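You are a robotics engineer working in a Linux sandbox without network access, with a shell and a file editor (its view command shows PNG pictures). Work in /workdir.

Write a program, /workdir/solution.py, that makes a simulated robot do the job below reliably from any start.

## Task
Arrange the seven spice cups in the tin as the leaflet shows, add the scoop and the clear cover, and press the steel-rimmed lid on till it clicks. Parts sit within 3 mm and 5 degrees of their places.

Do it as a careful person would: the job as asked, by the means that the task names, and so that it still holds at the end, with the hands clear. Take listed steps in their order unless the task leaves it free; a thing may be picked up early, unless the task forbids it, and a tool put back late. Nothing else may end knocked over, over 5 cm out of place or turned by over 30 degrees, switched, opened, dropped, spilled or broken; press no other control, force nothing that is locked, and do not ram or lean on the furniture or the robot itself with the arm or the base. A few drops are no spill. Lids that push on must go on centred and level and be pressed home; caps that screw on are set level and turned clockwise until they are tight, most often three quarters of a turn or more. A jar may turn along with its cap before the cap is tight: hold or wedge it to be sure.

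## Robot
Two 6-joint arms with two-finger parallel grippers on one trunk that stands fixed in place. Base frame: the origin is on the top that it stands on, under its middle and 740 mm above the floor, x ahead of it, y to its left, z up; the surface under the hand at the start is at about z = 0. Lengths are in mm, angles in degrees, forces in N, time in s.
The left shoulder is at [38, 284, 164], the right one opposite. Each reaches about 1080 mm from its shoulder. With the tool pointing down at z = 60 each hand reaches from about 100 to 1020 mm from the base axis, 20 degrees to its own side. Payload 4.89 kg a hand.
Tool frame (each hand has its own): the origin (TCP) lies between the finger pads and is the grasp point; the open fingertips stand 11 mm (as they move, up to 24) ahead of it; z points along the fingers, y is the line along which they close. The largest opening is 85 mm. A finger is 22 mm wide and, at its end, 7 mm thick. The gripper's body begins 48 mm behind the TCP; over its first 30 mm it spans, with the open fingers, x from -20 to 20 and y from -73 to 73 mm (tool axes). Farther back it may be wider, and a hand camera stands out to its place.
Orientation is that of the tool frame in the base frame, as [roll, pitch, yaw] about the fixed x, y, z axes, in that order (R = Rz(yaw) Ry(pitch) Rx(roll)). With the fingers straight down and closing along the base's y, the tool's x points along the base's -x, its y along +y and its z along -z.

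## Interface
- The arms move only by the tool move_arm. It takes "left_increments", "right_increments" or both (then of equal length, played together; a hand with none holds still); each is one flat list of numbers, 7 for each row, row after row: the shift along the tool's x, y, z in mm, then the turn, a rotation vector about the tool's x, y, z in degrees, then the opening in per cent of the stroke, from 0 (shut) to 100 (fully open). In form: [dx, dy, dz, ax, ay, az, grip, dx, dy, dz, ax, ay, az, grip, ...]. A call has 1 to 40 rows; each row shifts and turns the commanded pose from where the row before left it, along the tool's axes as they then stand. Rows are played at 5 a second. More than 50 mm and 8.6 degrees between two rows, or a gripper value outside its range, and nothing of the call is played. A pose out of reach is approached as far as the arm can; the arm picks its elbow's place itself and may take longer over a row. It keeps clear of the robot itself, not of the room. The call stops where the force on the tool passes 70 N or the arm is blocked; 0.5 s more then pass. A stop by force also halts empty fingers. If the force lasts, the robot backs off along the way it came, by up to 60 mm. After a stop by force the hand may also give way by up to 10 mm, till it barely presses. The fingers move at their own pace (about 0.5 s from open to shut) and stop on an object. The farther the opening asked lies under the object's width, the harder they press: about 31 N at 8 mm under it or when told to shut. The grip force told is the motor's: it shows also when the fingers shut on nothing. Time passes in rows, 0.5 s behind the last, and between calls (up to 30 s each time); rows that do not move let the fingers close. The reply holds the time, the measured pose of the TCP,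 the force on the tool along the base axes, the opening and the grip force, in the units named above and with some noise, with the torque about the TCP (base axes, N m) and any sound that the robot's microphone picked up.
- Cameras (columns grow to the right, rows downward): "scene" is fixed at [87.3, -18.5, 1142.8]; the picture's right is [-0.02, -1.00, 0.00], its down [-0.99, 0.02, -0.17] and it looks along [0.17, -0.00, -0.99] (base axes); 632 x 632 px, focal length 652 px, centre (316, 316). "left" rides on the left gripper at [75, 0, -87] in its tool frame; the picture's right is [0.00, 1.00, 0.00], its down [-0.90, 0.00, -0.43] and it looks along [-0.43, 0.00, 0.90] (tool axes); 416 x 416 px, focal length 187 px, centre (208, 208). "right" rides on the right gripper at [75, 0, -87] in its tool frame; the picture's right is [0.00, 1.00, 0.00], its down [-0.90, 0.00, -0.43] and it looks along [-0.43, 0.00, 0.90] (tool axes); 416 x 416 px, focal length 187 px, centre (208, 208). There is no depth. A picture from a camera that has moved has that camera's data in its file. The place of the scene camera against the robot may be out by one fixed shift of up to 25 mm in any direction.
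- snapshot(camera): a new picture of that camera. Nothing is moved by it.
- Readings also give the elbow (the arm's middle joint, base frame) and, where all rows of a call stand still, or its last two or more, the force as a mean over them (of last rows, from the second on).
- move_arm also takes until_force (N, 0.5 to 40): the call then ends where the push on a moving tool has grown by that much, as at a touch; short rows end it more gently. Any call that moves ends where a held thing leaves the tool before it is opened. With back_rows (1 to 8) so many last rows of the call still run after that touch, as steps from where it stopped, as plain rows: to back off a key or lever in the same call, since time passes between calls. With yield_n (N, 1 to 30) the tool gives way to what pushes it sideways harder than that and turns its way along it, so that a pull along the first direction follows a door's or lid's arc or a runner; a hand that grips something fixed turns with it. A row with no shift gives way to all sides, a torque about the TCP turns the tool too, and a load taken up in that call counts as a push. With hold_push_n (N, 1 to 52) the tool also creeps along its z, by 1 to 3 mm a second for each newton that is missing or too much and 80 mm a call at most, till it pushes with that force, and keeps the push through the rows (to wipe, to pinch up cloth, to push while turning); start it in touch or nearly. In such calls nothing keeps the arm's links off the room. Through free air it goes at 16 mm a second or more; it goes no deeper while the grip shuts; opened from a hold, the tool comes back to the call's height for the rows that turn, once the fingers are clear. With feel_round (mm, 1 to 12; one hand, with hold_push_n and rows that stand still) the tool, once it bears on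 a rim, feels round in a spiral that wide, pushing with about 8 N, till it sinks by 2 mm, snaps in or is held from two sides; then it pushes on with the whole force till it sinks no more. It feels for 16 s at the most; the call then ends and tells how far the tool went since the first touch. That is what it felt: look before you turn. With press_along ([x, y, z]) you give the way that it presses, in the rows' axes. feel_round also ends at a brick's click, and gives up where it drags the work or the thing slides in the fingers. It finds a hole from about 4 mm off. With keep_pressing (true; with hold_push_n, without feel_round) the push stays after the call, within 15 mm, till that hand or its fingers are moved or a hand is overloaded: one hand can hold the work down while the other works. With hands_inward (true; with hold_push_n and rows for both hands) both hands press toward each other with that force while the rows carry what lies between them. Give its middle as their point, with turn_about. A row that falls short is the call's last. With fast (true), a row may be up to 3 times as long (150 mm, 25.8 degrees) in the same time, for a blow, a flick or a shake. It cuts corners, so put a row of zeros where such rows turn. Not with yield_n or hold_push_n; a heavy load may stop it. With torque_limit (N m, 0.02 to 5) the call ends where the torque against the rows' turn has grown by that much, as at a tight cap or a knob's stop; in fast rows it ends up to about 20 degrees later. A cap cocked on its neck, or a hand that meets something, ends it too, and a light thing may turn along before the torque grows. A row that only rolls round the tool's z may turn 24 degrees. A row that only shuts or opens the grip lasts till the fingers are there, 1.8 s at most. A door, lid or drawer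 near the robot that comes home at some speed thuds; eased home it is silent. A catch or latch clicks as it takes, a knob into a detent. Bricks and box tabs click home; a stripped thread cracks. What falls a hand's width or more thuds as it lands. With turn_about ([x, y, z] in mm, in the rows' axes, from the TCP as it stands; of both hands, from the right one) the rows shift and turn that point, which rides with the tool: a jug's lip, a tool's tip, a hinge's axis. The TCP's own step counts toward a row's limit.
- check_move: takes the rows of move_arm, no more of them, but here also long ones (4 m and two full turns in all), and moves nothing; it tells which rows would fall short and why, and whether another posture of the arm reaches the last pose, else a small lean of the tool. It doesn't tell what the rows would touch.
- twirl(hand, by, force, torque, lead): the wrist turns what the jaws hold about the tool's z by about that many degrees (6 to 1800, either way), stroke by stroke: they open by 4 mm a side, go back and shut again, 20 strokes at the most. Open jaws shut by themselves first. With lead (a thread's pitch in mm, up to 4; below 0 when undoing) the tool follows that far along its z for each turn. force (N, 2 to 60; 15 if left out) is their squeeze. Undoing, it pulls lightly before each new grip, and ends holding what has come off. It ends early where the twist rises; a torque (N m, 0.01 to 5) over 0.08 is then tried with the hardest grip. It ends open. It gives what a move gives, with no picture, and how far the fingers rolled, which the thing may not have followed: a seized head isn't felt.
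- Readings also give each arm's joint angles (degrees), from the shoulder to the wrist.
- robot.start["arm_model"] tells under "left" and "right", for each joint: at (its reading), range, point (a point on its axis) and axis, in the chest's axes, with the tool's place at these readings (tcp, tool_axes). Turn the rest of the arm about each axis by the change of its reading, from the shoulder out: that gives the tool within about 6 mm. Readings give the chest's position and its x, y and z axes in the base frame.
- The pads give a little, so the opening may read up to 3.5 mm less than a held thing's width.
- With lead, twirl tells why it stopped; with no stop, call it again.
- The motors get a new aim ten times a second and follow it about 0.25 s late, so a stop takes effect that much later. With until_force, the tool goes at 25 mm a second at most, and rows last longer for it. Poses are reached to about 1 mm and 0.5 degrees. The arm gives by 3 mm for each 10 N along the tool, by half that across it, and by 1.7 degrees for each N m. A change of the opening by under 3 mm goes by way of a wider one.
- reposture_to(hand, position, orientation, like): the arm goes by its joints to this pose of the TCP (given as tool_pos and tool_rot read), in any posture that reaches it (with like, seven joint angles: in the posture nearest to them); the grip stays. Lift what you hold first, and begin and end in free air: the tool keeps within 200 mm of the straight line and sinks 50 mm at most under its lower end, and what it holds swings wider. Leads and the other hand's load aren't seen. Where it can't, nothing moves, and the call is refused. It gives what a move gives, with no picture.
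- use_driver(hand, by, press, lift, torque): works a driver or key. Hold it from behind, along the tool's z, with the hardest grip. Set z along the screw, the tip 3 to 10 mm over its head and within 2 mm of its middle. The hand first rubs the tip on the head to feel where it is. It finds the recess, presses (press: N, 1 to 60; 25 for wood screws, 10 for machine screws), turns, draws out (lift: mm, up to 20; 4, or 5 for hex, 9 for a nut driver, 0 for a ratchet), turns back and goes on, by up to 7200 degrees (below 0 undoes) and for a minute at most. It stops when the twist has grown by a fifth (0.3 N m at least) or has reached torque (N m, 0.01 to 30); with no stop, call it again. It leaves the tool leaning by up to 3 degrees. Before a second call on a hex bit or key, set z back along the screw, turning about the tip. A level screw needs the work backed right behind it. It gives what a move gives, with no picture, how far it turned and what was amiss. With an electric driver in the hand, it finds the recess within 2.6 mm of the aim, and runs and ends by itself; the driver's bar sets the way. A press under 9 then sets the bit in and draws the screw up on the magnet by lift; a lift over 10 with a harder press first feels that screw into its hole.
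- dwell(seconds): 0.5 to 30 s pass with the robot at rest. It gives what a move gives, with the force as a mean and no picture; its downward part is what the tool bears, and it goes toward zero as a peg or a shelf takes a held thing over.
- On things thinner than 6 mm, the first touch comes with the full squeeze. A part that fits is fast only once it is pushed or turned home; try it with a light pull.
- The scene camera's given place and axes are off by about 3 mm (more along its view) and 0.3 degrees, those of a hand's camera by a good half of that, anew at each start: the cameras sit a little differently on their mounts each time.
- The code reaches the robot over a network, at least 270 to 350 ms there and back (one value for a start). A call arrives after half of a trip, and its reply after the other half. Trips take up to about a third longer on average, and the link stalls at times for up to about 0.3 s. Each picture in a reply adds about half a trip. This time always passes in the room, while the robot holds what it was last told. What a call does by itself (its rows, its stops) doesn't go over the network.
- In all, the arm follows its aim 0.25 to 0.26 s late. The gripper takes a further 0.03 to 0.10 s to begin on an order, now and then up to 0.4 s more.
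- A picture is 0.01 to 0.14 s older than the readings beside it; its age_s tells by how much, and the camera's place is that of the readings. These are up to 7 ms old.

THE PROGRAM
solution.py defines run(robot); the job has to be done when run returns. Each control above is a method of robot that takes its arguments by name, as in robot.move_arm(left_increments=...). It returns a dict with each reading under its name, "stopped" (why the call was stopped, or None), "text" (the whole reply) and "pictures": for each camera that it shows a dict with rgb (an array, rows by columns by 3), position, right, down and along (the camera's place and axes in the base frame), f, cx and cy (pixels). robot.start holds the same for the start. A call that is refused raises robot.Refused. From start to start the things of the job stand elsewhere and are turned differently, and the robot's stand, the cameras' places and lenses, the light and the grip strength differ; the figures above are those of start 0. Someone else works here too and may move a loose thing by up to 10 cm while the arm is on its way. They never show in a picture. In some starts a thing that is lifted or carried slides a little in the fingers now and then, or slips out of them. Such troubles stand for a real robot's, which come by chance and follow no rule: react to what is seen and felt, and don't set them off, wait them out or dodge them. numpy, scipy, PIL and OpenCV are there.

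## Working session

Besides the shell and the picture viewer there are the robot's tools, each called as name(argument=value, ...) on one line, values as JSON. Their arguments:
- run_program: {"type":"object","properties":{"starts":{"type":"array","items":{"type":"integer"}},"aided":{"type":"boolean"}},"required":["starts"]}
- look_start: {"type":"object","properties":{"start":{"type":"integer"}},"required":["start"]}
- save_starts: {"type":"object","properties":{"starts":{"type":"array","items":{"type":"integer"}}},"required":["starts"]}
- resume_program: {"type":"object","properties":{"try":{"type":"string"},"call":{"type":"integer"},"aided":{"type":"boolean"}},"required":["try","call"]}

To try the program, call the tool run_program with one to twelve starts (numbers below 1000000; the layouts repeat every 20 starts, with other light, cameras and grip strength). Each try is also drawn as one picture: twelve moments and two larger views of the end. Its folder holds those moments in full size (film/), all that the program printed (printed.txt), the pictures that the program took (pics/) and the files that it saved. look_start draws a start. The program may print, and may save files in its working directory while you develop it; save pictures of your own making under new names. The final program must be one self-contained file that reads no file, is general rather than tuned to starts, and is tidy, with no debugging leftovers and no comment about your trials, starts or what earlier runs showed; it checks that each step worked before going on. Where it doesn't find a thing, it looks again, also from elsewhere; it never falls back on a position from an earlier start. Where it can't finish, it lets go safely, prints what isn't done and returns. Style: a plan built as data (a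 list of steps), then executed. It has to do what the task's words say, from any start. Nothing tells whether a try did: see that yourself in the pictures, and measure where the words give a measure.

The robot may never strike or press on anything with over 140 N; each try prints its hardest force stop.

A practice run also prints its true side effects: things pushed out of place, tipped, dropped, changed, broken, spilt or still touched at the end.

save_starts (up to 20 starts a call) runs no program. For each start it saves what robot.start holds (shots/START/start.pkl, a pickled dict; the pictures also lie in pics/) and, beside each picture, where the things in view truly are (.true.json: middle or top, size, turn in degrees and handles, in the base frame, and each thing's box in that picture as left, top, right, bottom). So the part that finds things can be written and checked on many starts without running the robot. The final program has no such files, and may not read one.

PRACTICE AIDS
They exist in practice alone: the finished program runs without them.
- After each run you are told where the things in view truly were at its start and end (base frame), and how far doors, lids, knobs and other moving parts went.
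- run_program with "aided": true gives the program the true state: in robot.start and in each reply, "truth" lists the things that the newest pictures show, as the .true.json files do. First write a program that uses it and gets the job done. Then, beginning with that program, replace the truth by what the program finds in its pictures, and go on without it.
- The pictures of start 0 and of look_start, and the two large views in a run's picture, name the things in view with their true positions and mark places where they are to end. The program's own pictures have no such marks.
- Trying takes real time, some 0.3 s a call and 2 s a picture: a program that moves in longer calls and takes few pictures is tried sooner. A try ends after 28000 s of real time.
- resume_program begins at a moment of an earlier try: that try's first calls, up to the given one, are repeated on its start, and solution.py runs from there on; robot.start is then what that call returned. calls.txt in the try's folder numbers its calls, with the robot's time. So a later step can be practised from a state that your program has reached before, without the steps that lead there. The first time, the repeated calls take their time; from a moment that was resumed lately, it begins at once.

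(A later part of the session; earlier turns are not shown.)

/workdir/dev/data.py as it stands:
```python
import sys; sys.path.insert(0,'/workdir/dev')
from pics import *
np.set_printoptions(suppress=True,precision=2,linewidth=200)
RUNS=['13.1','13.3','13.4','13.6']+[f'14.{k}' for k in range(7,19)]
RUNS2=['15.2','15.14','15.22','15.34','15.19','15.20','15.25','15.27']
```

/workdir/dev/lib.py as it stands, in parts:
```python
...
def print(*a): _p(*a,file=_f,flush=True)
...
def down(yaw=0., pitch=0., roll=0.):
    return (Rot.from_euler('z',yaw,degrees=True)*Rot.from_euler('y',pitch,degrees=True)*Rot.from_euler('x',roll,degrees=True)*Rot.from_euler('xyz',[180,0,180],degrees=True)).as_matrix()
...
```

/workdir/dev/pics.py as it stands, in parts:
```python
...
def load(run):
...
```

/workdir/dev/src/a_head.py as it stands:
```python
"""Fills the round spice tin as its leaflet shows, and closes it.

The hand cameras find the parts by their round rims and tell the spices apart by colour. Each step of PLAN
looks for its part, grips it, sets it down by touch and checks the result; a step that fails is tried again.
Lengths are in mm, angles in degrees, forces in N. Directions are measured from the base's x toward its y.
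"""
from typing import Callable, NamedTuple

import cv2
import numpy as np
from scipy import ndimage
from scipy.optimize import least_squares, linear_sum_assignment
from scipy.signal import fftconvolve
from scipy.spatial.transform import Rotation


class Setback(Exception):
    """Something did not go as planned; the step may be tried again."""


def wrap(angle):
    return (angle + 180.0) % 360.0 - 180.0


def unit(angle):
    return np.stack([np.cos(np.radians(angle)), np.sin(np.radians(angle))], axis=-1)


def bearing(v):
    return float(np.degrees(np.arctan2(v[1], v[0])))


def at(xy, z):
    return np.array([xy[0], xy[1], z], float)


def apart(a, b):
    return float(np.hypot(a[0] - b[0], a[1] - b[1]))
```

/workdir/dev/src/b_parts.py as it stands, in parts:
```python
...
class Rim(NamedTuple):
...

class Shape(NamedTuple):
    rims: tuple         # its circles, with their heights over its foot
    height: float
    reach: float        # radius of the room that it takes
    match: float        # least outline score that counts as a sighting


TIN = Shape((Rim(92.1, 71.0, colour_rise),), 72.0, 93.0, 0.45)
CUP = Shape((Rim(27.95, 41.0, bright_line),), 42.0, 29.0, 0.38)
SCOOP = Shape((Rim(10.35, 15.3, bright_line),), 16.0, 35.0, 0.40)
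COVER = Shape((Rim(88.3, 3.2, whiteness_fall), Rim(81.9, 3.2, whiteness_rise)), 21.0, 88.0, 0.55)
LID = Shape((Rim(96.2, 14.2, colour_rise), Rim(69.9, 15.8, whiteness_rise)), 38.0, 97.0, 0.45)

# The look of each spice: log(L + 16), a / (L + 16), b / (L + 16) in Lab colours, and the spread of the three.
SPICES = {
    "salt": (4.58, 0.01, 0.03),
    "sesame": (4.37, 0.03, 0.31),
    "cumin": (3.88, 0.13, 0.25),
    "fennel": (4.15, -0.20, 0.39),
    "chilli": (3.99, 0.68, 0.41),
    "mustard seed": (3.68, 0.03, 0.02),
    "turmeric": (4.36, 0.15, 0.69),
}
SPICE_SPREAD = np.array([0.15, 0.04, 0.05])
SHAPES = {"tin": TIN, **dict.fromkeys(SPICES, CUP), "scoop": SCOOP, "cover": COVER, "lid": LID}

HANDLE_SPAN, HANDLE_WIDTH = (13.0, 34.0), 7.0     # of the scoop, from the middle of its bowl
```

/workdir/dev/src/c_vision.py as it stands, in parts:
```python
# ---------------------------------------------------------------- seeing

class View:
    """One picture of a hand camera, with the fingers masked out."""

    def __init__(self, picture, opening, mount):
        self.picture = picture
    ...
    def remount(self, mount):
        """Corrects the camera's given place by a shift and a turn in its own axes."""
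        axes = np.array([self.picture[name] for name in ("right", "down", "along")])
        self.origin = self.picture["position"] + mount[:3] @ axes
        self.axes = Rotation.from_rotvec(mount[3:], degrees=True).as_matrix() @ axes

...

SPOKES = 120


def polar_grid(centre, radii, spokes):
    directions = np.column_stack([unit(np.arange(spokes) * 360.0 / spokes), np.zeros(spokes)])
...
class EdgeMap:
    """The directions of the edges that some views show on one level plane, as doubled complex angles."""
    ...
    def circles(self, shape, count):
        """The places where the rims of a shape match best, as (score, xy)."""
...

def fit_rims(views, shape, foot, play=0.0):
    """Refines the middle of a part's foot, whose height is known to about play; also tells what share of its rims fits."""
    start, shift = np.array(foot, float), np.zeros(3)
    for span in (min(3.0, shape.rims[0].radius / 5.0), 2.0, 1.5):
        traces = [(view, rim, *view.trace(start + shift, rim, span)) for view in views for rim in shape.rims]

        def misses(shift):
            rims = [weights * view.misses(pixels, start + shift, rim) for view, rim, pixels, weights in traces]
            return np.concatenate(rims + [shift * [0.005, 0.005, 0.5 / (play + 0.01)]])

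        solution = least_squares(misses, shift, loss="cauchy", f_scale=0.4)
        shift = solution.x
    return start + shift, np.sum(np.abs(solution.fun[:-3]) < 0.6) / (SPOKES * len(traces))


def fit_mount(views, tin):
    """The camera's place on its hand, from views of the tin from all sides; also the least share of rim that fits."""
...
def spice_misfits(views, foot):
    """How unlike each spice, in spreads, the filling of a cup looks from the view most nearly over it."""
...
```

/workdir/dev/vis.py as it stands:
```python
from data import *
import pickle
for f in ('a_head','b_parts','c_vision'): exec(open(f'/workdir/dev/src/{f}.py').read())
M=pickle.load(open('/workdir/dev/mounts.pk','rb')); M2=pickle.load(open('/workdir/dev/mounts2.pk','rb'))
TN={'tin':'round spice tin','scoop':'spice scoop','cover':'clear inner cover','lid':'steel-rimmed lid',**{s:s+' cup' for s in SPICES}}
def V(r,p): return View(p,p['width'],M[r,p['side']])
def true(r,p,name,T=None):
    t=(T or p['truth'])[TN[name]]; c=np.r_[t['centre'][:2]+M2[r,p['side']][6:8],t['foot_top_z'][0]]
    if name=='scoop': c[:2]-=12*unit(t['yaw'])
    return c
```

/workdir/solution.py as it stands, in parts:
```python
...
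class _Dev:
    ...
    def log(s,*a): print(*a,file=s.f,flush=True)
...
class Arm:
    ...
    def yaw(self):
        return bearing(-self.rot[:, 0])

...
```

```bash
cd /workdir/dev; cat > u4.py <<'E'
from vis import *
def cam(x,y,yaw,z=260):
    R=Rotation.from_euler('xyz',[180,0,180+yaw],degrees=True).as_matrix()
    return View(dict(rgb=np.zeros((416,416,3),np.uint8),f=187,cx=208,cy=208,position=np.array([x,y,z])+R@[75,0,-87],right=R@[0,1,0],down=R@[-.903,0,-.43],along=R@[-.43,0,.903]),0,np.zeros(6))
def cover(S):
    m=EdgeMap([cam(*s) for s in S],(330,0),(330,600),17,10); return m.weight
for S in ([(450,-330,0),(470,-330,-150),(480,-80,160),(480,130,180),(460,330,180),(380,330,50),(230,330,30),(180,150,20),(370,80,0),(230,-60,0),(300,-240,0)],
          [(400,-420,-90),(400,-200,-90),(400,20,-90),(400,230,-90),(400,330,-100),(200,300,-90),(200,80,-90),(230,-130,-90)]):
    W=cover(S); print('     '+' '.join(f'{y:4d}' for y in range(500,-551,-50)))
    for i in range(62,0,-6): print(f'{i*10:4d} '+' '.join(f'{W[i,(y+600)//10]:4.1f}' for y in range(500,-551,-50)))
    print([(round(np.hypot(x-60,y+420)),round(wrap(w-bearing((x-60,y+420))+np.degrees(np.arcsin(127.5/np.hypot(x-60,y+420)))))) for x,y,w in S])
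E
python3 u4.py
```

```text
      500  450  400  350  300  250  200  150  100   50    0  -50 -100 -150 -200 -250 -300 -350 -400 -450 -500 -550
 620  0.6  0.8  1.6  1.8  2.0  2.0  2.3  2.3  2.3  2.1  1.6  1.7  1.8  1.7  2.1  2.0  1.5  0.9  1.2  1.0  0.8  0.7
 560  0.7  1.2  1.8  2.1  2.5  2.9  2.9  2.9  2.5  2.3  2.4  2.2  2.7  2.7  2.4  2.3  1.7  1.5  1.7  1.4  1.1  0.9
 500  0.7  1.2  2.0  2.4  3.0  3.2  3.3  3.4  2.6  2.8  3.1  3.0  3.1  3.1  2.8  2.5  2.5  2.5  2.2  1.6  1.3  1.0
 440  1.1  1.1  2.1  2.8  3.1  3.4  3.5  3.6  3.5  3.6  2.9  3.0  3.1  3.5  3.0  2.9  3.1  2.7  2.3  1.7  1.4  1.0
 380  1.2  1.4  1.9  2.9  3.2  3.5  3.6  4.1  4.0  3.4  3.1  2.6  3.1  3.6  3.4  3.4  2.9  2.7  1.8  1.8  1.3  1.0
 320  1.5  1.9  2.0  2.5  3.1  3.4  3.6  3.6  3.1  3.6  2.8  3.3  3.6  3.6  3.4  3.3  2.9  2.6  1.8  1.3  0.9  0.7
 260  1.5  1.8  2.2  2.6  3.1  3.5  3.6  2.9  3.1  3.1  2.8  3.1  3.7  3.5  3.2  2.9  2.7  2.4  1.7  1.1  0.9  0.7
 200  1.1  1.5  1.8  2.5  2.7  3.2  2.7  2.8  3.0  3.3  3.2  3.0  3.0  2.8  2.5  2.0  1.8  1.3  1.0  0.5  0.4  0.3
 140  1.1  1.4  1.6  1.9  2.1  2.0  2.1  2.2  2.2  1.8  2.2  2.3  2.3  2.2  2.0  1.8  1.4  1.2  0.7  0.5  0.4  0.0
  80  0.7  1.1  1.4  1.7  1.5  1.6  2.0  1.4  1.6  1.6  1.6  1.6  1.5  1.3  0.8  0.8  0.5  0.4  0.1  0.0  0.0  0.0
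  20  0.4  0.7  0.9  1.1  1.2  0.7  0.8  0.9  0.9  0.8  0.7  0.1  0.1  0.1  0.1  0.0  0.1  0.1  0.1  0.1  0.0  0.0
[(400, 6), (420, -145), (540, 135), (692, 138), (850, 127), (815, -8), (769, -38), (582, -45), (588, -46), (398, -46), (300, -12)]
      500  450  400  350  300  250  200  150  100   50    0  -50 -100 -150 -200 -250 -300 -350 -400 -450 -500 -550
 620  0.5  0.5  0.9  1.0  0.9  0.8  1.2  1.2  1.1  0.9  1.2  1.1  0.9  0.8  0.9  1.2  1.0  0.9  0.8  0.7  0.4  0.3
 560  0.6  0.7  1.3  1.3  1.4  1.3  1.7  1.6  1.4  1.4  1.6  1.3  1.4  1.3  1.1  1.4  1.3  1.1  1.0  0.6  0.5  0.4
 500  0.8  0.8  1.9  1.9  1.9  1.7  2.4  2.2  2.0  1.9  2.1  1.9  1.8  1.7  1.2  1.7  1.5  1.4  1.2  0.8  0.6  0.5
 440  1.2  1.3  2.2  2.3  2.2  2.3  2.8  2.6  1.6  1.9  2.4  2.3  2.2  1.6  1.4  1.9  1.8  1.2  1.1  0.8  0.7  0.0
 380  1.3  1.5  2.4  2.5  2.4  2.6  2.6  2.5  1.8  2.2  2.7  2.6  1.9  1.8  1.4  2.0  1.9  1.2  0.9  0.8  0.7  0.0
 320  1.4  1.5  2.4  2.5  2.3  2.7  3.2  2.6  2.4  2.6  2.8  2.7  2.6  2.0  1.4  2.0  1.8  1.3  1.2  0.7  0.6  0.5
 260  1.3  1.5  2.2  2.3  2.1  2.7  3.1  2.9  2.0  2.6  2.8  2.7  2.5  1.9  1.6  1.2  1.2  1.1  1.0  0.6  0.5  0.4
 200  1.2  1.4  2.0  2.0  1.9  2.5  2.8  2.2  1.8  2.4  2.7  1.9  1.8  1.6  1.4  0.9  0.9  0.8  0.7  0.6  0.4  0.3
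 140  1.0  1.2  1.6  1.6  1.5  2.2  2.4  2.2  1.7  2.1  2.3  2.2  1.8  1.3  1.2  1.3  1.0  0.6  0.6  0.5  0.4  0.2
  80  0.6  0.7  1.0  1.0  1.2  1.7  1.7  1.5  1.6  1.7  1.6  1.4  1.3  1.0  0.9  0.8  0.6  0.7  0.4  0.4  0.3  0.3
  20  0.5  0.5  0.6  0.8  0.7  1.2  1.1  1.2  1.1  1.3  1.0  1.1  1.0  0.8  0.5  0.6  0.5  0.4  0.3  0.1  0.2  0.2
[(340, -68), (405, -105), (556, -129), (734, -142), (823, -157), (733, -159), (519, -150), (336, -127)]
```

```bash
cd /workdir/dev; for r in 19 25 27; do grep -A9 "heard=snap" ../runs/015_start$r/log.txt | grep -v "    T [a-z]* *[a-z]* cup" | cut -c1-150; done; grep -h -A3 "enter clear" ../runs/015*/log.txt | grep " m " | cut -c1-110; python3 - <<'E'
import pickle
s=pickle.load(open('/workdir/shots/3/start.pkl','rb')); print(s.keys()); print(s['arm_model']['right'].keys())
E
```

```text
  m 471.3 r 6 {'hold_push_n': 22} [390.5 -52.6 108.2] 30.0 w 27.7 41.1 F [-5.0, -4.5, 19.9]  right_mean force=[-3.98, -3.54, 19.5] heard=snap
    T steel-rimmed lid [390.0, -53.0, 79.0] 91.0 0
  pic 97 press
  m 474.1 r 2  [390.5 -52.6 108.2] 30.0 w 45.7 0.1 F [-0.2, 0.1, 0.3]  right_mean force=[0.13, 0.18, 0.31]
  m 476.3 r 7  [390.4 -53.  161.9] 30.0 w 45.7 0.1 F [0.4, 0.4, -0.5] 
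  m 477.4 r 1  [390.3 -53.2 169.7] 30.0 w 45.7 0.1 F [0.3, -0.4, 0.1] 
  pic 98 placed lid
  m 497.6 r 6 {'hold_push_n': 22} [372.8  36.8 108.8] 30.2 w 27.2 36.6 F [-3.3, 0.7, 20.6]  right_mean force=[-3.73, 1.05, 19.32] heard=snap
    T clear inner cover [372.0, 36.0, 57.0] 90.0 0
    T steel-rimmed lid [373.0, 37.0, 79.0] 90.0 0
  pic 97 press
  m 500.0 r 2  [372.6  36.6 108.8] 30.2 w 45.7 0.2 F [-0.9, -0.1, 0.3]  right_mean force=[0.01, -0.28, 0.49]
  m 502.2 r 7  [371.6  35.6 161.7] 30.2 w 45.7 0.1 F [-0.7, -0.6, -0.9] 
  m 503.3 r 1  [372.7  36.2 169.9] 30.2 w 45.7 0.0 F [1.0, 0.8, 0.0] 
    T round spice tin [372.0, 37.0, 36.0] -92.0 0
  m 506.7 r 6 {'hold_push_n': 22} [ 356.5 -128.6  107.1] 0.0 w 27.5 23.6 F [-4.1, -3.2, 18.8]  right_mean force=[-4.5, -2.16, 18.91] heard=snap
    T steel-rimmed lid [357.0, -129.0, 79.0] 88.0 0
  pic 99 press
  m 509.5 r 2  [ 356.5 -128.6  107. ] 0.0 w 44.9 0.0 F [0.1, -0.1, 0.7]  right_mean force=[0.04, -0.07, 0.13]
  m 511.7 r 7  [ 356.5 -129.   162. ] 0.0 w 44.9 0.2 F [-0.4, -0.1, 0.5] 
  m 512.7 r 1  [ 356.3 -129.2  171. ] 0.0 w 44.9 0.0 F [-1.0, -0.1, -0.1] 
  m 434.4 l 19 {'until_force': 4} [398.2  -4.3  82.1] -59.7 w 19.0 39.8 F [0.5, 1.4, 0.4] stopped in row 15 (l
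  m 419.2 l 19 {'until_force': 4} [390.  -53.5  77.7] -59.7 w 19.5 42.1 F [0.3, 0.0, 0.4] stopped in row 17 (l
  m 482.8 l 19 {'until_force': 4} [375.5  -5.   76.9] -59.9 w 19.9 36.4 F [0.0, -0.3, 0.2] stopped in row 18 (
  m 472.0 l 20 {'until_force': 4} [401.8 -76.3  77.2] -59.8 w 19.5 40.2 F [-0.1, -0.6, 0.1] stopped in row 20 
  m 482.7 l 19 {'until_force': 4} [374.2  -4.6  77.5] -60.3 w 19.6 32.3 F [0.9, 0.3, -1.5] stopped in row 18 (
  m 456.4 r 19 {'until_force': 4} [373.   37.2  78.4] 30.0 w 19.4 36.7 F [-0.2, 0.8, 0.5] stopped in row 17 (r
  m 452.5 l 19 {'until_force': 4} [ 355.7 -128.3   77.6] -59.7 w 19.6 23.7 F [0.0, 0.3, 0.7] stopped in row 17
  m 440.7 l 20 {'until_force': 4} [399.9  -2.3  78.6] -60.3 w 19.6 26.8 F [-0.3, 0.4, 0.8] stopped in row 18 (
dict_keys(['stopped', 'text', 'clock', 'left_tool_pos', 'left_tool_rot', 'left_ft_force', 'left_ft_torque', 'left_width', 'left_grip_force', 'left_joint angles', 'left_elbow', 'right_tool_pos', 'right_tool_rot', 'right_ft_force', 'right_ft_torque', 'right_width', 'right_grip_force', 'right_joint angles', 'right_elbow', 'chest position', 'chest axes', 'pictures', 'arm_model'])
dict_keys(['at', 'range', 'point', 'axis', 'slides', 'tcp', 'tool_axes'])
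```

```bash
cd /workdir/dev/src; python3 - <<'E'
s=open('b_parts.py').read()
s=s[:s.index('class Shape')]+'''class Shape(NamedTuple):
    rims: tuple         # its circles, with their heights over its foot
    height: float
    reach: float        # radius of the room that it takes
    match: float        # least outline score that counts as a sighting
    perches: tuple      # heights at which its foot can come to rest in or on the tin


TIN = Shape((Rim(92.1, 71.0, colour_rise),), 72.0, 93.0, 0.45, ())
CUP = Shape((Rim(27.95, 41.0, bright_line),), 42.0, 29.0, 0.40, (46.0,))
SCOOP = Shape((Rim(10.35, 15.3, bright_line),), 16.0, 35.0, 0.50, (28.0, 46.0))
COVER = Shape((Rim(88.3, 3.2, whiteness_fall), Rim(81.9, 3.2, whiteness_rise)), 21.0, 88.0, 0.55, (46.0, 72.0))
LID = Shape((Rim(96.2, 14.2, colour_rise), Rim(69.9, 15.8, whiteness_rise)), 38.0, 97.0, 0.45, (61.0, 72.0))

# The look of each spice: log(L + 16), a / (L + 16), b / (L + 16) in Lab colours, and the spread of the three.
SPICES = {
    "salt": (4.58, 0.01, 0.03),
    "sesame": (4.37, 0.03, 0.31),
    "cumin": (3.88, 0.13, 0.25),
    "fennel": (4.15, -0.20, 0.39),
    "chilli": (3.99, 0.68, 0.41),
    "mustard seed": (3.68, 0.03, 0.02),
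    "turmeric": (4.36, 0.15, 0.69),
}
SPICE_SPREAD = np.array([0.15, 0.04, 0.05])
SHAPES = {"tin": TIN, **dict.fromkeys(SPICES, CUP), "scoop": SCOOP, "cover": COVER, "lid": LID}

HANDLE_SPAN, HANDLE_WIDTH = (13.0, 34.0), 7.0   # of the scoop, from the middle of its bowl
GROUND = 2.0                                    # between the table's top and a tray's floor


class Place(NamedTuple):
    foot: np.ndarray        # the middle of a part's underside; of the scoop, of its bowl
    heading: float = 0.0    # the direction of the scoop's handle


# ---------------------------------------------------------------- the plan

class Grip(NamedTuple):
    out: float          # from the part's middle to the fingers, along the heading at which it is taken
    depth: float        # of the fingertips under the part's top
    opening: float      # on the way to the part
    width: float        # when it is held
    release: float
    turns: tuple        # yaws of the hand against that heading
    leans: tuple = (0.0,)


WALL = Grip(out=26.4, depth=16.0, opening=15.0, width=5.0, release=9.5, turns=(90.0, -90.0))
WALL_TOP = WALL._replace(depth=12.0)
HANDLE = Grip(out=22.8, depth=7.0, opening=11.5, width=7.0, release=11.0, turns=(0.0, 180.0))
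BOWL = Grip(out=0.0, depth=10.0, opening=34.0, width=21.0, release=30.0, turns=(0.0, 180.0))
COVER_KNOB = Grip(out=0.0, depth=14.0, opening=40.0, width=19.5, release=35.0, turns=(0.0,),
                  leans=(0.0, 8.0, -8.0, 15.0, -15.0))
LID_KNOB = COVER_KNOB._replace(opening=48.0, width=27.5, release=45.0)
ANY_WAY = tuple(range(0, 360, 30))


class Step(NamedTuple):
    part: str
    direction: float    # of its place, from the middle of the tin
    distance: float
    floor: float        # the height of its foot there
    grip: Grip
    headings: tuple     # at which it may go in; a cup's leave the outer finger a gap between the other cups
    presses: tuple = ()


PLAN = [
    Step("salt", 0.0, 0.0, 4.0, WALL, ANY_WAY),
    Step("sesame", -150.0, 60.0, 4.0, WALL, (110.0,)),
    Step("cumin", 150.0, 60.0, 4.0, WALL, (50.0,)),
    Step("fennel", 90.0, 60.0, 4.0, WALL, (-10.0,)),
    Step("chilli", 30.0, 60.0, 4.0, WALL, (-70.0,)),
    Step("mustard seed", -30.0, 60.0, 4.0, WALL, (-130.0,)),
    Step("turmeric", -90.0, 60.0, 4.0, WALL_TOP, (-15.0, -165.0)),
    Step("scoop", 90.0, 12.0, 28.0, HANDLE, (-90.0,)),
    Step("cover", 0.0, 0.0, 46.0, COVER_KNOB, ANY_WAY),
    Step("lid", 0.0, 0.0, 61.0, LID_KNOB, ANY_WAY, presses=(12.0, 17.0, 22.0, 28.0, 35.0)),
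]


'''
open('b_parts.py','w').write(s)
s=open('c_vision.py').read()
s=s.replace('''SPOKES = 120


''','').replace('''# ---------------------------------------------------------------- seeing

''','''# ---------------------------------------------------------------- seeing

SPOKES = 120


''')
s=s.replace('def fit_rims(views, shape, foot, play=0.0):\n    """Refines the middle of a part\'s foot, whose height is known to about play; also tells what share of its rims fits."""','def fit_rims(views, shape, foot):\n    """Refines the place of a part\'s foot; also tells what share of its rims fits."""').replace('0.5 / (play + 0.01)','0.2')
s+='''def recognise(parts, views, centre, half, floors=(GROUND,)):
    """The places of those of some parts, all of one shape, that the views show within half of a centre."""
    shape, candidates = SHAPES[parts[0]], []
    for floor in floors:
        z = floor + shape.rims[0].height
        edges = EdgeMap(views, centre, np.add(half, shape.reach), z, max(0.7, (views[0].origin[2] - z) / 250.0))
        for score, xy in edges.circles(shape, {CUP: 14, SCOOP: 30}.get(shape, 1)):
            heading = 0.0
            if shape is SCOOP:
                handle, heading = edges.handle(xy)
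                score = 0.6 * score + 0.4 * handle
            if score >= shape.match:
                candidates.append((score, Place(at(xy, floor), heading)))
    merits = np.zeros((len(parts), len(candidates)))
    for k, (score, place) in enumerate(candidates):
        merits[:, k] = score
        if shape is CUP:
            misfits = dict(zip(SPICES, spice_misfits(views, place.foot)))
            limit = min([6.0] + [misfits[spice] + 2.0 for spice in SPICES if spice not in parts])
            merits[:, k] = [(score - 0.05 * misfits[part]) * (misfits[part] < limit) for part in parts]
    found = {}
    for row, k in zip(*linear_sum_assignment(merits, maximize=True)):
        if merits[row, k] > 0.0:
            place = candidates[k][1]
            found[parts[row]] = place._replace(foot=fit_rims(views, shape, place.foot)[0])
    return found


'''
open('c_vision.py','w').write(s)
E
cat > d_motion.py <<'E'
# ---------------------------------------------------------------- moving

STROKE = 85.0
TIP = 24.0              # from the TCP to the ends of nearly shut fingers
WRIST_OFFSET = 127.5    # of the wrist, sideways from the plane in which the arm bends
TRAVEL_Z = 150.0        # the empty hand passes over all parts at this height
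BACK = 500.0            # the leaflet stands behind about this x


class Pose(NamedTuple):
    """The hand, fingers down. Its camera is on the side away from yaw, and lean tips the fingers toward yaw."""
    p: np.ndarray
    yaw: float
    lean: float = 0.0

    @property
    def rot(self):
        return Rotation.from_euler("xyz", [180.0, self.lean, 180.0 + self.yaw], degrees=True).as_matrix()

    def shifted(self, xy=(0.0, 0.0), z=0.0):
        return self._replace(p=self.p + at(xy, z))

    def at_least(self, z):
        return self._replace(p=at(self.p, max(self.p[2], z)))


class Arm:
    """One arm. Rows add to the commanded pose, so that is tracked in aim and aim_rot."""

    def __init__(self, robot, side):
        self.robot, self.side, self.reply = robot, side, robot.start
        self.sign = 1.0 if side == "left" else -1.0
        self.base = np.add(robot.start["arm_model"][side]["point"][0][:2], robot.start["chest position"][:2])
        self.aim, self.aim_rot, self.opening = self.pos, self.rot, 0.0
        self.mount, self.calibrated, self.parked = np.zeros(6), False, False

    @property
    def pos(self):
        return np.array(self.reply[f"{self.side}_tool_pos"])

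    @property
    def rot(self):
        return Rotation.from_euler("xyz", self.reply[f"{self.side}_tool_rot"], degrees=True).as_matrix()

    @property
    def width(self):
        return self.reply[f"{self.side}_width"]

    @property
    def pose(self):
        return Pose(self.aim, bearing(self.aim_rot[:, 1]) - 90.0, np.degrees(np.arcsin(-self.aim_rot[2, 0])))

    def look(self):
        return View(self.robot.snapshot(camera=self.side)["pictures"][self.side], self.width, self.mount)

    def relaxed_yaw(self, p):
        """The hand's yaw at a point with the last joint in the middle of its range."""
        offset = np.degrees(np.arcsin(min(1.0, WRIST_OFFSET / apart(p, self.base))))
        return bearing(p[:2] - self.base) + self.sign * offset

    def pose_over(self, xy, z, twist):
        """A pose over a point, or as near to that as is easily reached."""
        p = at(self.base + np.clip(apart(xy, self.base), 270.0, 850.0) * unit(bearing(xy[:2] - self.base)), z)
        return Pose(p, self.relaxed_yaw(p) + twist)

    def strain(self, pose):
        """A cost for poses near the ends of the arm's ranges, or with the camera near the leaflet."""
        radius = apart(pose.p - 250.0 * pose.rot[:, 2], self.base)
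        twist = abs(wrap(pose.yaw - self.relaxed_yaw(pose.p)))
        excess = [300.0 - radius, 248.0 - radius, radius - 800.0, radius - 880.0, twist - 120.0, twist - 168.0,
                  pose.p[0] + 100.0 * pose.rot[0, 0] - BACK]
        return np.maximum(excess, 0.0) @ [2.0, 15.0, 3.0, 15.0, 1.0, 30.0, 3.0] + 0.05 * twist + 12.0 * abs(pose.lean)

    def swing(self, start, end, pieces=6):
        """Poses on an arc round the arm's base, along which the last joint stays within its range."""
        def polar(pose):
            twist = wrap(pose.yaw - self.relaxed_yaw(pose.p))
            return bearing(pose.p[:2] - self.base), apart(pose.p, self.base), pose.p[2], twist, pose.lean

        poses = []
        for angle, radius, z, twist, lean in np.linspace(polar(start), polar(end), pieces + 1)[1:]:
            p = at(self.base + radius * unit(angle), z)
            poses.append(Pose(p, self.relaxed_yaw(p) + twist, lean))
        return poses

    def route(self, end):
        up = self.pose.at_least(TRAVEL_Z)
        return [up, *self.swing(up, end.at_least(TRAVEL_Z)), end]

    def rows(self, poses, step, turn=8.0):
        rows, p, rot = [], self.aim, self.aim_rot
        for pose in poses:
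            spin = Rotation.from_matrix(rot.T @ pose.rot).as_rotvec(degrees=True)
            count = int(np.ceil(max(np.linalg.norm(pose.p - p) / step, np.linalg.norm(spin) / turn, 1e-6)))
            for _ in range(count):
                rows.append([*(rot.T @ (pose.p - p) / count), *(spin / count)])
                rot = rot @ Rotation.from_rotvec(spin / count, degrees=True).as_matrix()
            p = pose.p
        return rows

    def increments(self, rows):
        return {f"{self.side}_increments": [float(v) for row in rows for v in (*row, self.opening / STROKE * 100.0)]}

    def play(self, rows, **options):
        """Plays rows; tells whether they ran to their end."""
        for first in range(0, len(rows), 40):
            self.reply = self.robot.move_arm(**self.increments(rows[first:first + 40]), **options)
            if self.reply["stopped"]:
                return False
        return True

    def can_follow(self, poses):
        return "fall short" not in self.robot.check_move(**self.increments(self.rows(poses, 1000.0, 120.0)))["text"]

    def follow(self, poses, step=45.0):
        for stretch in (poses, poses[-1:], poses[-1:]):
            ran = self.play(self.rows(stretch, step))
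            turned = np.degrees(Rotation.from_matrix(self.rot.T @ poses[-1].rot).magnitude())
            if ran and np.linalg.norm(self.pos - poses[-1].p) < 3.5 and turned < 1.2:
                self.aim, self.aim_rot = poses[-1].p, poses[-1].rot
                return
            self.aim, self.aim_rot = self.pos, self.rot
            if not ran:
                raise Setback(self.reply["stopped"].split(";")[0])
        raise Setback(f"the {self.side} hand did not get where it was sent")

    def travel(self, pose):
        poses = self.route(pose)
        if not self.can_follow(poses):
            raise Setback(f"the {self.side} hand has no way to {np.round(pose.p)}")
        self.follow(poses)

    def feel(self, poses, force=4.0, step=3.0):
        """Creeps through poses, trimming the aim at each; tells whether the hand touched something."""
        for pose in poses:
            start = self.aim
            if not self.play(self.rows([pose], step), until_force=force):
                if "force on the tool changed" not in self.reply["stopped"]:
                    self.aim, self.aim_rot = self.pos, self.rot
                    raise Setback(self.reply["stopped"].split(";")[0])
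                way = (pose.p - start) / np.linalg.norm(pose.p - start)
                self.aim = start + way * ((self.pos - start) @ way)
                return True
            self.aim, self.aim_rot = pose.p + 0.5 * (self.pos - pose.p), pose.rot
        return False

    def rise(self, z):
        """Straight up: slowly out from between things, then faster."""
        self.follow([self.pose.at_least(min(z, self.aim[2] + 20.0))], 4.0)
        self.follow([self.pose.at_least(z)], 12.0)

    def grip(self, opening):
        self.opening = opening
        self.play([[0.0] * 6] * 3)

    def press(self, force):
        """Pushes straight down; tells whether a click was heard."""
        self.play([[0.0] * 6] * 6, hold_push_n=force, press_along=[float(v) for v in -self.aim_rot[2]])
        return "snap" in str(self.reply.get("heard"))

    def sweep(self, stops):
        """Swings through stops given as (direction, distance, height) from the arm's base."""
        poses = [self.pose.at_least(TRAVEL_Z + 50.0)]
        for angle, radius, z in stops:
            poses += self.swing(poses[-1], self.pose_over(self.base + radius * unit(angle), z, 0.0))
        self.follow(poses)

    def park(self):
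        """Stands the arm upright, out of the other one's way."""
        if not self.parked:
            angle = bearing(self.aim[:2] - self.base)
            self.sweep([(angle, 450.0, 480.0), (angle, 300.0, 690.0), (-self.sign * 115.0, 300.0, 690.0)])
            self.parked = True

    def unpark(self):
        if self.parked:
            self.parked = False
            self.sweep([(-self.sign * 45.0, 300.0, 690.0), (-self.sign * 45.0, 450.0, 300.0)])


E
cat > e_job.py <<'E'
# ---------------------------------------------------------------- the job

TABLE_MIDDLE, TABLE_HALF = (330.0, 0.0), (300.0, 520.0)
SURVEY_Z = 260.0
SURVEYS = [     # x, y and yaw of the right hand; the second tour sees everything from elsewhere
    [(450, -330, 0), (470, -330, -150), (480, -80, 160), (480, 130, 180), (460, 330, 180), (380, 330, 50),
     (230, 330, 30), (180, 150, 20), (370, 80, 0), (230, -60, 0), (300, -240, 0)],
    [(400, -420, -90), (400, -200, -90), (400, 20, -90), (400, 230, -90), (400, 330, -100), (200, 300, -90),
     (200, 80, -90), (230, -130, -90)],
]
CALIBRATION = [(-120.0, 150.0), (-30.0, 115.0), (60.0, 150.0), (150.0, 115.0)]    # twist and height over the tin
INSPECTION = [(-90.0, 150.0), (90.0, 150.0)]
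LOOK_ROUND = 130.0      # a part is sought this far round its last place
CARRY_FOOT = 88.0       # clears the tin even if the load slides in the fingers
CUP_SPACING = 59.5
NUDGE_REACH = 14.35     # from a cup's middle to the TCP, when the side of the shut fingers meets its wall
FINE, ALLOWED = (2.0, 3.5), (3.0, 5.0)      # mm and degrees: worth correcting, and what the task allows
CORRECTIONS, TRIES = 3, 9


class Hold(NamedTuple):
    """One way to hold a part."""
    part: str
    grip: Grip
    turn: float
    lean: float

    @property
    def rise(self):
        """The height of the TCP over the part's foot."""
        return SHAPES[self.part].height + TIP - self.grip.depth + 0.15 * abs(self.lean)

    def pose(self, foot, heading):
        return Pose(foot + at(self.grip.out * unit(heading), self.rise), heading + self.turn, self.lean)

    def foot(self, pose):
        return pose.p - at(self.grip.out * unit(pose.yaw - self.turn), self.rise)


class Job:
    def __init__(self, robot):
        self.arms = {side: Arm(robot, side) for side in ("left", "right")}
        self.arm = None
        self.seen, self.lost = {}, set(SHAPES)      # the last place of each part; parts that are not there now
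        self.phase = 0.0                            # the turn of the arrangement in the tin
        self.inspector = None                       # the arm whose measure of the tin is up to date
        self.load = None                            # the hold in use and the pose at which it was taken
        self.vacated, self.failed_picks = [], []
        self.closed = []                            # cover and lid, once they are on
        self.tries, self.corrections = Counter(), Counter()

    # ---- following the plan

    def execute(self):
        """Works at the first step that is not done, until all are or one has used up its tries."""
        while steps := self.remaining():
            step = steps[0]
            if self.tries[step.part] == TRIES:
                return
            self.tries[step.part] += 1
            try:
                self.perform(step)
            except (Setback, self.arms["right"].robot.Refused) as trouble:
                print(f"{step.part}: {trouble}")
                self.recover()

    def remaining(self):
        return [step for step in PLAN if not self.is_done(step)]

    def is_done(self, step):
        if SHAPES[step.part] in (COVER, LID):
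            return step.part in self.closed
        if self.closed:
            return True
        if step.part in self.lost or not self.in_tin(step.part):
            return False
        correctable = self.corrections[step.part] < CORRECTIONS and (step.part == "scoop" or not self.in_tin("scoop"))
        return np.all(self.error(step) <= (FINE if correctable else ALLOWED))

    def goal(self, step):
        xy = self.seen["tin"].foot[:2] + step.distance * unit(self.phase + step.direction)
        return Place(at(xy, step.floor), self.phase + step.headings[0])

    def error(self, step):
        """How far a part is from its place, in mm and degrees; its height counts beyond what a camera can tell."""
        place, goal = self.seen[step.part], self.goal(step)
        shift = max(apart(place.foot, goal.foot), abs(place.foot[2] - goal.foot[2]) - 3.0)
        return np.array([shift, abs(wrap(place.heading - goal.heading)) if step.part == "scoop" else 0.0])

    def in_tin(self, part):
        return part in self.seen and apart(self.seen[part].foot, self.seen["tin"].foot) < TIN.reach

    def perform(self, step):
        part = step.part
        if "tin" not in self.seen:
            self.get_acquainted()
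        for needed in ("tin", part):
            if needed in self.lost:
                self.search(needed)
        if self.in_tin(part) and not self.closed and self.inspector is not self.arm:
            self.inspect()
        elif SHAPES[part] is CUP and self.error(step)[0] < 10.0:
            self.corrections[part] += 1
            self.nudge(step)
            self.inspect()
        else:
            self.corrections[part] += self.in_tin(part)
            self.bring(step)

    def bring(self, step):
        """Takes a part to its place in the tin and checks it there."""
        part = step.part
        choice = self.choose(part, step.grip, self.goal(step).foot, self.phase + np.array(step.headings), self.inspect)
        if choice is None and part == "scoop":
            return self.free_handle()
        if choice is None:
            raise Setback("neither hand can bring it to the tin")
        hold, pick_heading, set_heading = choice
        self.pick(hold, pick_heading)
        target = hold.pose(self.clear_of_cups(step), set_heading)
        self.carry(hold, target)
        self.inspector = None
        self.seat(hold, self.last_look(hold, target))
        if step.presses and not any(self.arm.press(force) for force in step.presses):
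            self.let_go()
            raise Setback("no click was heard")
        self.let_go()
        if SHAPES[part] in (COVER, LID):
            self.closed.append(part)
        else:
            self.inspect()

    def free_handle(self):
        """Moves the scoop by its bowl to where a cup stood, so that its handle can be reached."""
        spot = min(self.vacated, key=lambda foot: min(self.cost_over(arm, foot) for arm in self.arms.values())
                   + 10.0 * max(0.0, 80.0 - self.room("scoop", foot)))
        goal = spot - [12.0, 0.0, 0.0]
        choice = self.choose("scoop", BOWL, goal, [0.0], lambda: None)
        if choice is None:
            raise Setback("neither hand can take it")
        hold, pick_heading, set_heading = choice
        self.pick(hold, pick_heading)
        self.carry(hold, hold.pose(goal, set_heading))
        self.seat(hold, hold.pose(goal, set_heading))
        self.let_go()

    def recover(self):
        """Puts back what the hand holds and takes the hand up."""
        self.inspector = None
        for go_back in (True, False):
            try:
                if self.load:
                    self.put_back(go_back)
                self.arm.rise(TRAVEL_Z)
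                return
            except Setback as trouble:
                print(f"while letting go: {trouble}")

    def put_back(self, go_back):
        hold, origin = self.load
        if go_back and self.holds(hold):
            self.carry(hold, origin)
        if self.holds(hold):
            self.arm.feel([self.arm.pose._replace(p=at(self.arm.aim, hold.rise - 6.0))])
        self.lost.add(hold.part)
        self.let_go()

    # ---- choosing the arm and the hold

    def use(self, arm):
        if arm is not self.arm:
            for other in self.arms.values():
                if other is not arm:
                    other.park()
            self.arm = arm
            arm.unpark()
        if "tin" not in self.lost and not arm.calibrated:
            self.calibrate()

    def cost_over(self, arm, foot):
        return arm.strain(Pose(foot, arm.relaxed_yaw(foot))) + 40.0 * (arm is not self.arm)

    def room(self, part, xy):
        """The distance from a point to the tin's wall or to the nearest other part."""
        gaps = [abs(apart(xy, place.foot) - TIN.reach) if name == "tin" else apart(xy, place.foot) - SHAPES[name].reach
                for name, place in self.seen.items() if name != part]
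        return min(gaps)

    def options(self, arm, part, grip, goal, set_headings):
        """All ways for an arm to move a part, as (cost, hold, heading to take it at, heading to set it at), best first."""
        place, options = self.seen[part], []
        for hold in (Hold(part, grip, turn, lean) for turn in grip.turns for lean in grip.leans):
            set_cost, set_heading = min((arm.strain(hold.pose(goal, heading)), heading) for heading in set_headings)
            for heading in [place.heading] if part == "scoop" else range(0, 360, 15):
                pose = hold.pose(place.foot, heading)
                cost = set_cost + arm.strain(pose) + 40.0 * (arm is not self.arm) + 0.2 * max(0.0, hold.turn - 90.0)
                cost += 60.0 * sum(name == part and abs(wrap(yaw - pose.yaw)) < 25.0 for name, yaw in self.failed_picks)
                if SHAPES[part] is CUP:
                    cost += 6.0 * max(0.0, 35.0 - self.room(part, place.foot[:2] + 42.0 * unit(heading)))
                options.append((cost, hold, heading, set_heading))
        return sorted(options, key=lambda option: option[0])

    def choose(self, part, grip, goal, set_headings, prepare):
        """Readies the arm best placed to move a part, and gives the best way that it can do, if any."""
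        ranked = [(self.options(arm, part, grip, goal, set_headings), arm) for arm in self.arms.values()]
        for options, arm in sorted(ranked, key=lambda entry: entry[0][0][0]):
            if options[0][0] > 1500.0:
                continue
            self.use(arm)
            if self.inspector is not arm:
                prepare()
            for _, hold, pick_heading, set_heading in options[:30]:
                ends = hold.pose(self.seen[part].foot, pick_heading), hold.pose(goal, set_heading)
                if all(arm.can_follow(arm.route(pose.shifted(z=-3.0))) for pose in ends):
                    return hold, pick_heading, set_heading
        return None

    # ---- finding and measuring

    def tour(self, stations):
        self.use(self.arms["right"])
        return self.views_from([Pose(at((x, y), SURVEY_Z), yaw) for x, y, yaw in stations])

    def views_from(self, poses):
        views, self.arm.opening = [], 0.0
        for pose in poses:
            if self.arm.can_follow(self.arm.route(pose)):
                self.arm.follow(self.arm.route(pose))
                views.append(self.arm.look())
        return views

    def note(self, found):
        """Takes sightings in; what lies in the tin moves with it."""
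        if "tin" in found and "tin" in self.seen:
            shift = at(found["tin"].foot - self.seen["tin"].foot, 0.0)
            for part in [part for part in self.seen if self.in_tin(part)]:
                self.seen[part] = self.seen[part]._replace(foot=self.seen[part].foot + shift)
        self.seen.update(found)
        self.lost -= set(found)

    def get_acquainted(self):
        """Looks over the table, finds the tin, calibrates the camera on it and then finds the rest."""
        views = []
        for stations in SURVEYS:
            views += self.tour(stations)
            self.note(recognise(["tin"], views, TABLE_MIDDLE, TABLE_HALF))
            if "tin" in self.seen:
                break
        else:
            raise Setback("the tin was not found")
        self.calibrate()
        for view in views:
            view.remount(self.arm.mount)
        for parts in (list(SPICES), ["scoop"], ["cover"], ["lid"]):
            self.note(recognise(parts, views, TABLE_MIDDLE, TABLE_HALF))

    def spot(self, part, views, half=LOOK_ROUND):
        """Seeks a part round its last place; tells how far from there it is, which is endless if it is not seen."""
        foot = self.seen[part].foot
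        near_tin = apart(foot, self.seen["tin"].foot) < TIN.reach + 30.0
        found = recognise([part], views, foot, half, (GROUND, *SHAPES[part].perches * near_tin))
        self.lost.add(part)
        self.note(found)
        return apart(foot, found[part].foot) if found else np.inf

    def search(self, part):
        """Looks for a part from high over its last place, then over the whole table."""
        if part in self.seen:
            foot = self.seen[part].foot
            self.use(min(self.arms.values(), key=lambda arm: self.cost_over(arm, foot)))
            over = np.minimum(foot[:2], (BACK - 30.0, np.inf))
            if views := self.views_from([self.arm.pose_over(over, 230.0, twist) for twist in (-100.0, 0.0, 100.0)]):
                self.spot(part, views, 180.0)
        views = []
        for stations in reversed(SURVEYS):
            if part in self.lost:
                views += self.tour(stations)
                self.note(recognise([part], views, TABLE_MIDDLE, TABLE_HALF))
        if part in self.lost:
            raise Setback(f"the {part} was not found")

    def circle_tin(self, stations):
        """Views of the tin from stations round it, begun anew if it is moved meanwhile."""
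        arm = self.arm
        arm.opening = 0.0
        for _ in range(4):
            poses = [arm.pose_over(self.seen["tin"].foot, z, twist) for twist, z in stations]
            views = []
            for pose in poses if wrap(arm.pose.yaw - arm.relaxed_yaw(arm.aim)) < 0.0 else poses[::-1]:
                arm.travel(pose)
                views.append(arm.look())
                if self.spot("tin", views[-1:]) > 14.0:
                    break
            else:
                return views
            if "tin" in self.lost:
                break
        raise Setback("the tin is not where it was")

    def calibrate(self):
        mount, share = fit_mount(self.circle_tin(CALIBRATION), self.seen["tin"].foot)
        if share < 0.3:
            raise Setback(f"the {self.arm.side} camera's views of the tin do not agree")
        self.arm.mount, self.arm.calibrated = mount, True

    def inspect(self):
        """Measures the tin and, while it is open, the parts in it."""
        views = self.circle_tin(INSPECTION)
        tin, share = fit_rims(views, TIN, self.seen["tin"].foot)
        if share < 0.3:
            raise Setback("the views of the tin do not agree")
        self.note({"tin": Place(at(tin, 0.0))})
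        for group, floors in ((SPICES, (4.0,)), (["scoop"], SCOOP.perches)):
            parts = [part for part in group if self.in_tin(part)]
            if parts and not self.closed:
                self.lost.update(parts)
                self.note(recognise(parts, views, tin, 70.0, floors))
        turns = [wrap(bearing(self.seen[step.part].foot - tin) - step.direction - self.phase) for step in PLAN
                 if SHAPES[step.part] is CUP and step.distance and self.in_tin(step.part) and step.part not in self.lost]
        if turns and abs(np.median(turns)) > 3.0 / np.sqrt(len(turns)):
            self.phase += np.median(turns)
        self.inspector = self.arm

    # ---- handling

    def holds(self, hold):
        return abs(self.arm.width - hold.grip.width) < 2.5

    def pick(self, hold, heading):
        """Looks at a part twice on the way down to it, and grips it."""
        arm, part, views = self.arm, hold.part, []

        def grasp():
            return hold.pose(self.seen[part].foot, self.seen[part].heading if part == "scoop" else heading)

        arm.opening = hold.grip.opening
        for gap, within in ((65.0, 15.0), (14.0, 4.0)):
            station = grasp().shifted(25.0 * unit(grasp().yaw), hold.grip.depth + gap)
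            if self.room(part, station.p) < 45.0:
                station = station.at_least(TIN.height + TIP + 8.0)
            if not views:
                arm.travel(station)
            elif arm.feel([station], step=5.0):
                raise Setback("something is in the hand's way")
            views.append(arm.look())
            if self.spot(part, views[-1:]) > within:
                raise Setback("it is not where it was")
        self.note({part: self.seen[part]._replace(foot=fit_rims(views, SHAPES[part], self.seen[part].foot)[0])})
        pose = grasp()
        self.failed_picks.append((part, pose.yaw))
        if arm.feel([pose.at_least(arm.aim[2]), pose.shifted(z=hold.grip.depth + 4.0), pose]):
            raise Setback("the fingers met something on the way down")
        arm.grip(0.0)
        if not self.holds(hold):
            arm.grip(hold.grip.opening)
            raise Setback("the fingers did not close on it")
        self.failed_picks.pop()
        self.load = hold, pose
        if SHAPES[part] is CUP and not self.in_tin(part):
            self.vacated.append(self.seen[part].foot)

    def carry(self, hold, target):
        """Takes the load to over a target, round other parts where that is not much farther."""
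        arm, height, reach = self.arm, CARRY_FOOT + hold.rise, SHAPES[hold.part].reach
        arm.rise(height)
        arc = arm.swing(arm.pose, target.at_least(height), 12)
        aside = unit(bearing(target.p - arm.aim) + 90.0) * np.sin(np.linspace(0.0, np.pi, 13)[1:, None])

        def cost(poses):
            feet = [hold.foot(pose) for pose in (arm.pose, *poses)]
            return sum(apart(a, b) * (1.0 + 4.0 * (self.room(hold.part, b) < reach + 10.0)
                                      + 0.5 * max(0.0, b[0] + reach - BACK)) for a, b in zip(feet, feet[1:]))

        ways = [[pose.shifted(bulge * side) for pose, side in zip(arc, aside)] for bulge in range(-120, 121, 30)]
        way = next((way for way in sorted(ways, key=cost) if arm.can_follow(way)), None)
        if way is None:
            raise Setback("there is no way to carry it")
        arm.follow(way)
        if not self.holds(hold):
            raise Setback("it is no longer in the fingers")

    def clear_of_cups(self, step):
        """A step's place; a cup's is shifted a little from neighbours that crowd it."""
        foot = self.goal(step).foot
        if SHAPES[step.part] is CUP:
            others = [self.seen[spice].foot for spice in SPICES if spice != step.part and self.in_tin(spice)]
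            for _ in range(2):
                foot = foot + sum(at(0.5 * max(0.0, CUP_SPACING - apart(foot, other)) * unit(bearing(foot - other)), 0.0)
                                  for other in others)
        return foot

    def last_look(self, hold, target):
        """Checks over the tin that it has not moved or, where the load hides it, how the load sits in the fingers."""
        view, shape = self.arm.look(), SHAPES[hold.part]
        if shape in (CUP, SCOOP):
            if self.spot("tin", [view]) > 4.0:
                raise Setback("the tin is not where it was")
            return target
        expected = hold.foot(self.arm.pose._replace(p=self.arm.pos))
        foot, share = max((fit_rims([view], shape, expected - [0.0, 0.0, slide]) for slide in (0.0, 4.0, 8.0)),
                          key=lambda fit: fit[1])
        if share < 0.3:
            raise Setback("it does not sit level in the fingers")
        return target._replace(p=target.p + expected - foot)

    def seat(self, hold, target):
        """Lowers the load till it touches; if it is caught on an edge, tries a little to each side."""
        slack = 11.0 if SHAPES[hold.part] is CUP else 5.0
        for offset in (np.zeros(2), *(1.8 * unit(np.array([0.0, 180.0, 90.0, 270.0])))):
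            pose = target.shifted(offset)
            stops = [pose.shifted(z=z) for z in (52.0, 32.0, 16.0, 5.0, -7.0) if pose.p[2] + z < self.arm.aim[2] - 2.0]
            if not self.arm.feel([pose.at_least(self.arm.aim[2] - 1.0), *stops], force=3.0, step=2.5):
                raise Setback("it met nothing where it should stand")
            if self.arm.pos[2] < pose.p[2] + slack:
                return
            self.arm.follow([self.arm.pose.shifted(z=8.0)], 4.0)
        raise Setback("it is caught above its place")

    def let_go(self):
        hold, _ = self.load
        pose = self.arm.pose
        self.arm.grip(hold.grip.release)
        self.seen[hold.part], self.load = Place(hold.foot(pose), pose.yaw - hold.turn), None
        self.arm.rise(TRAVEL_Z)

    def nudge(self, step):
        """Pushes a cup to its place from inside, with the fingers shut."""
        arm, cup, goal = self.arm, self.seen[step.part].foot, self.goal(step).foot
        way, z = bearing(goal - cup), step.floor + CUP.height + TIP - 10.0
        start = min((Pose(at(cup, z), yaw) for yaw in (way, way + 180.0)), key=arm.strain)
        end = start._replace(p=at(goal[:2] + NUDGE_REACH * unit(way), z))
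        arm.opening, self.inspector = 0.0, None
        arm.travel(start.at_least(TIN.height + TIP + 15.0))
        if arm.feel([start.shifted(z=20.0), start]):
            raise Setback("the fingers met something on the way down")
        arm.feel([start.shifted(10.0 * unit(way)), end], force=3.0, step=1.5)
        arm.follow([start], 4.0)
        arm.rise(TRAVEL_Z)


def run(robot):
    job = Job(robot)
    job.execute()
    try:
        job.arm.rise(SURVEY_Z)
    except Setback as trouble:
        print(f"while taking the hand away: {trouble}")
    left = [step.part for step in job.remaining()]
    print("Not done: " + ", ".join(left) if left else "The tin is filled and its lid has clicked home.")
E
sed -i 's/^from typing import Callable, NamedTuple/from collections import Counter\nfrom typing import Callable, NamedTuple/' a_head.py
cd ..; cat > tail.py <<'E'


# ======== development tail
import pickle as _pk, sys as _sys, time as _time
np.set_printoptions(suppress=True,precision=1,linewidth=200)
_LOG=open('log.txt','w'); _S=dict(n=0,truth={},t0=_time.process_time())
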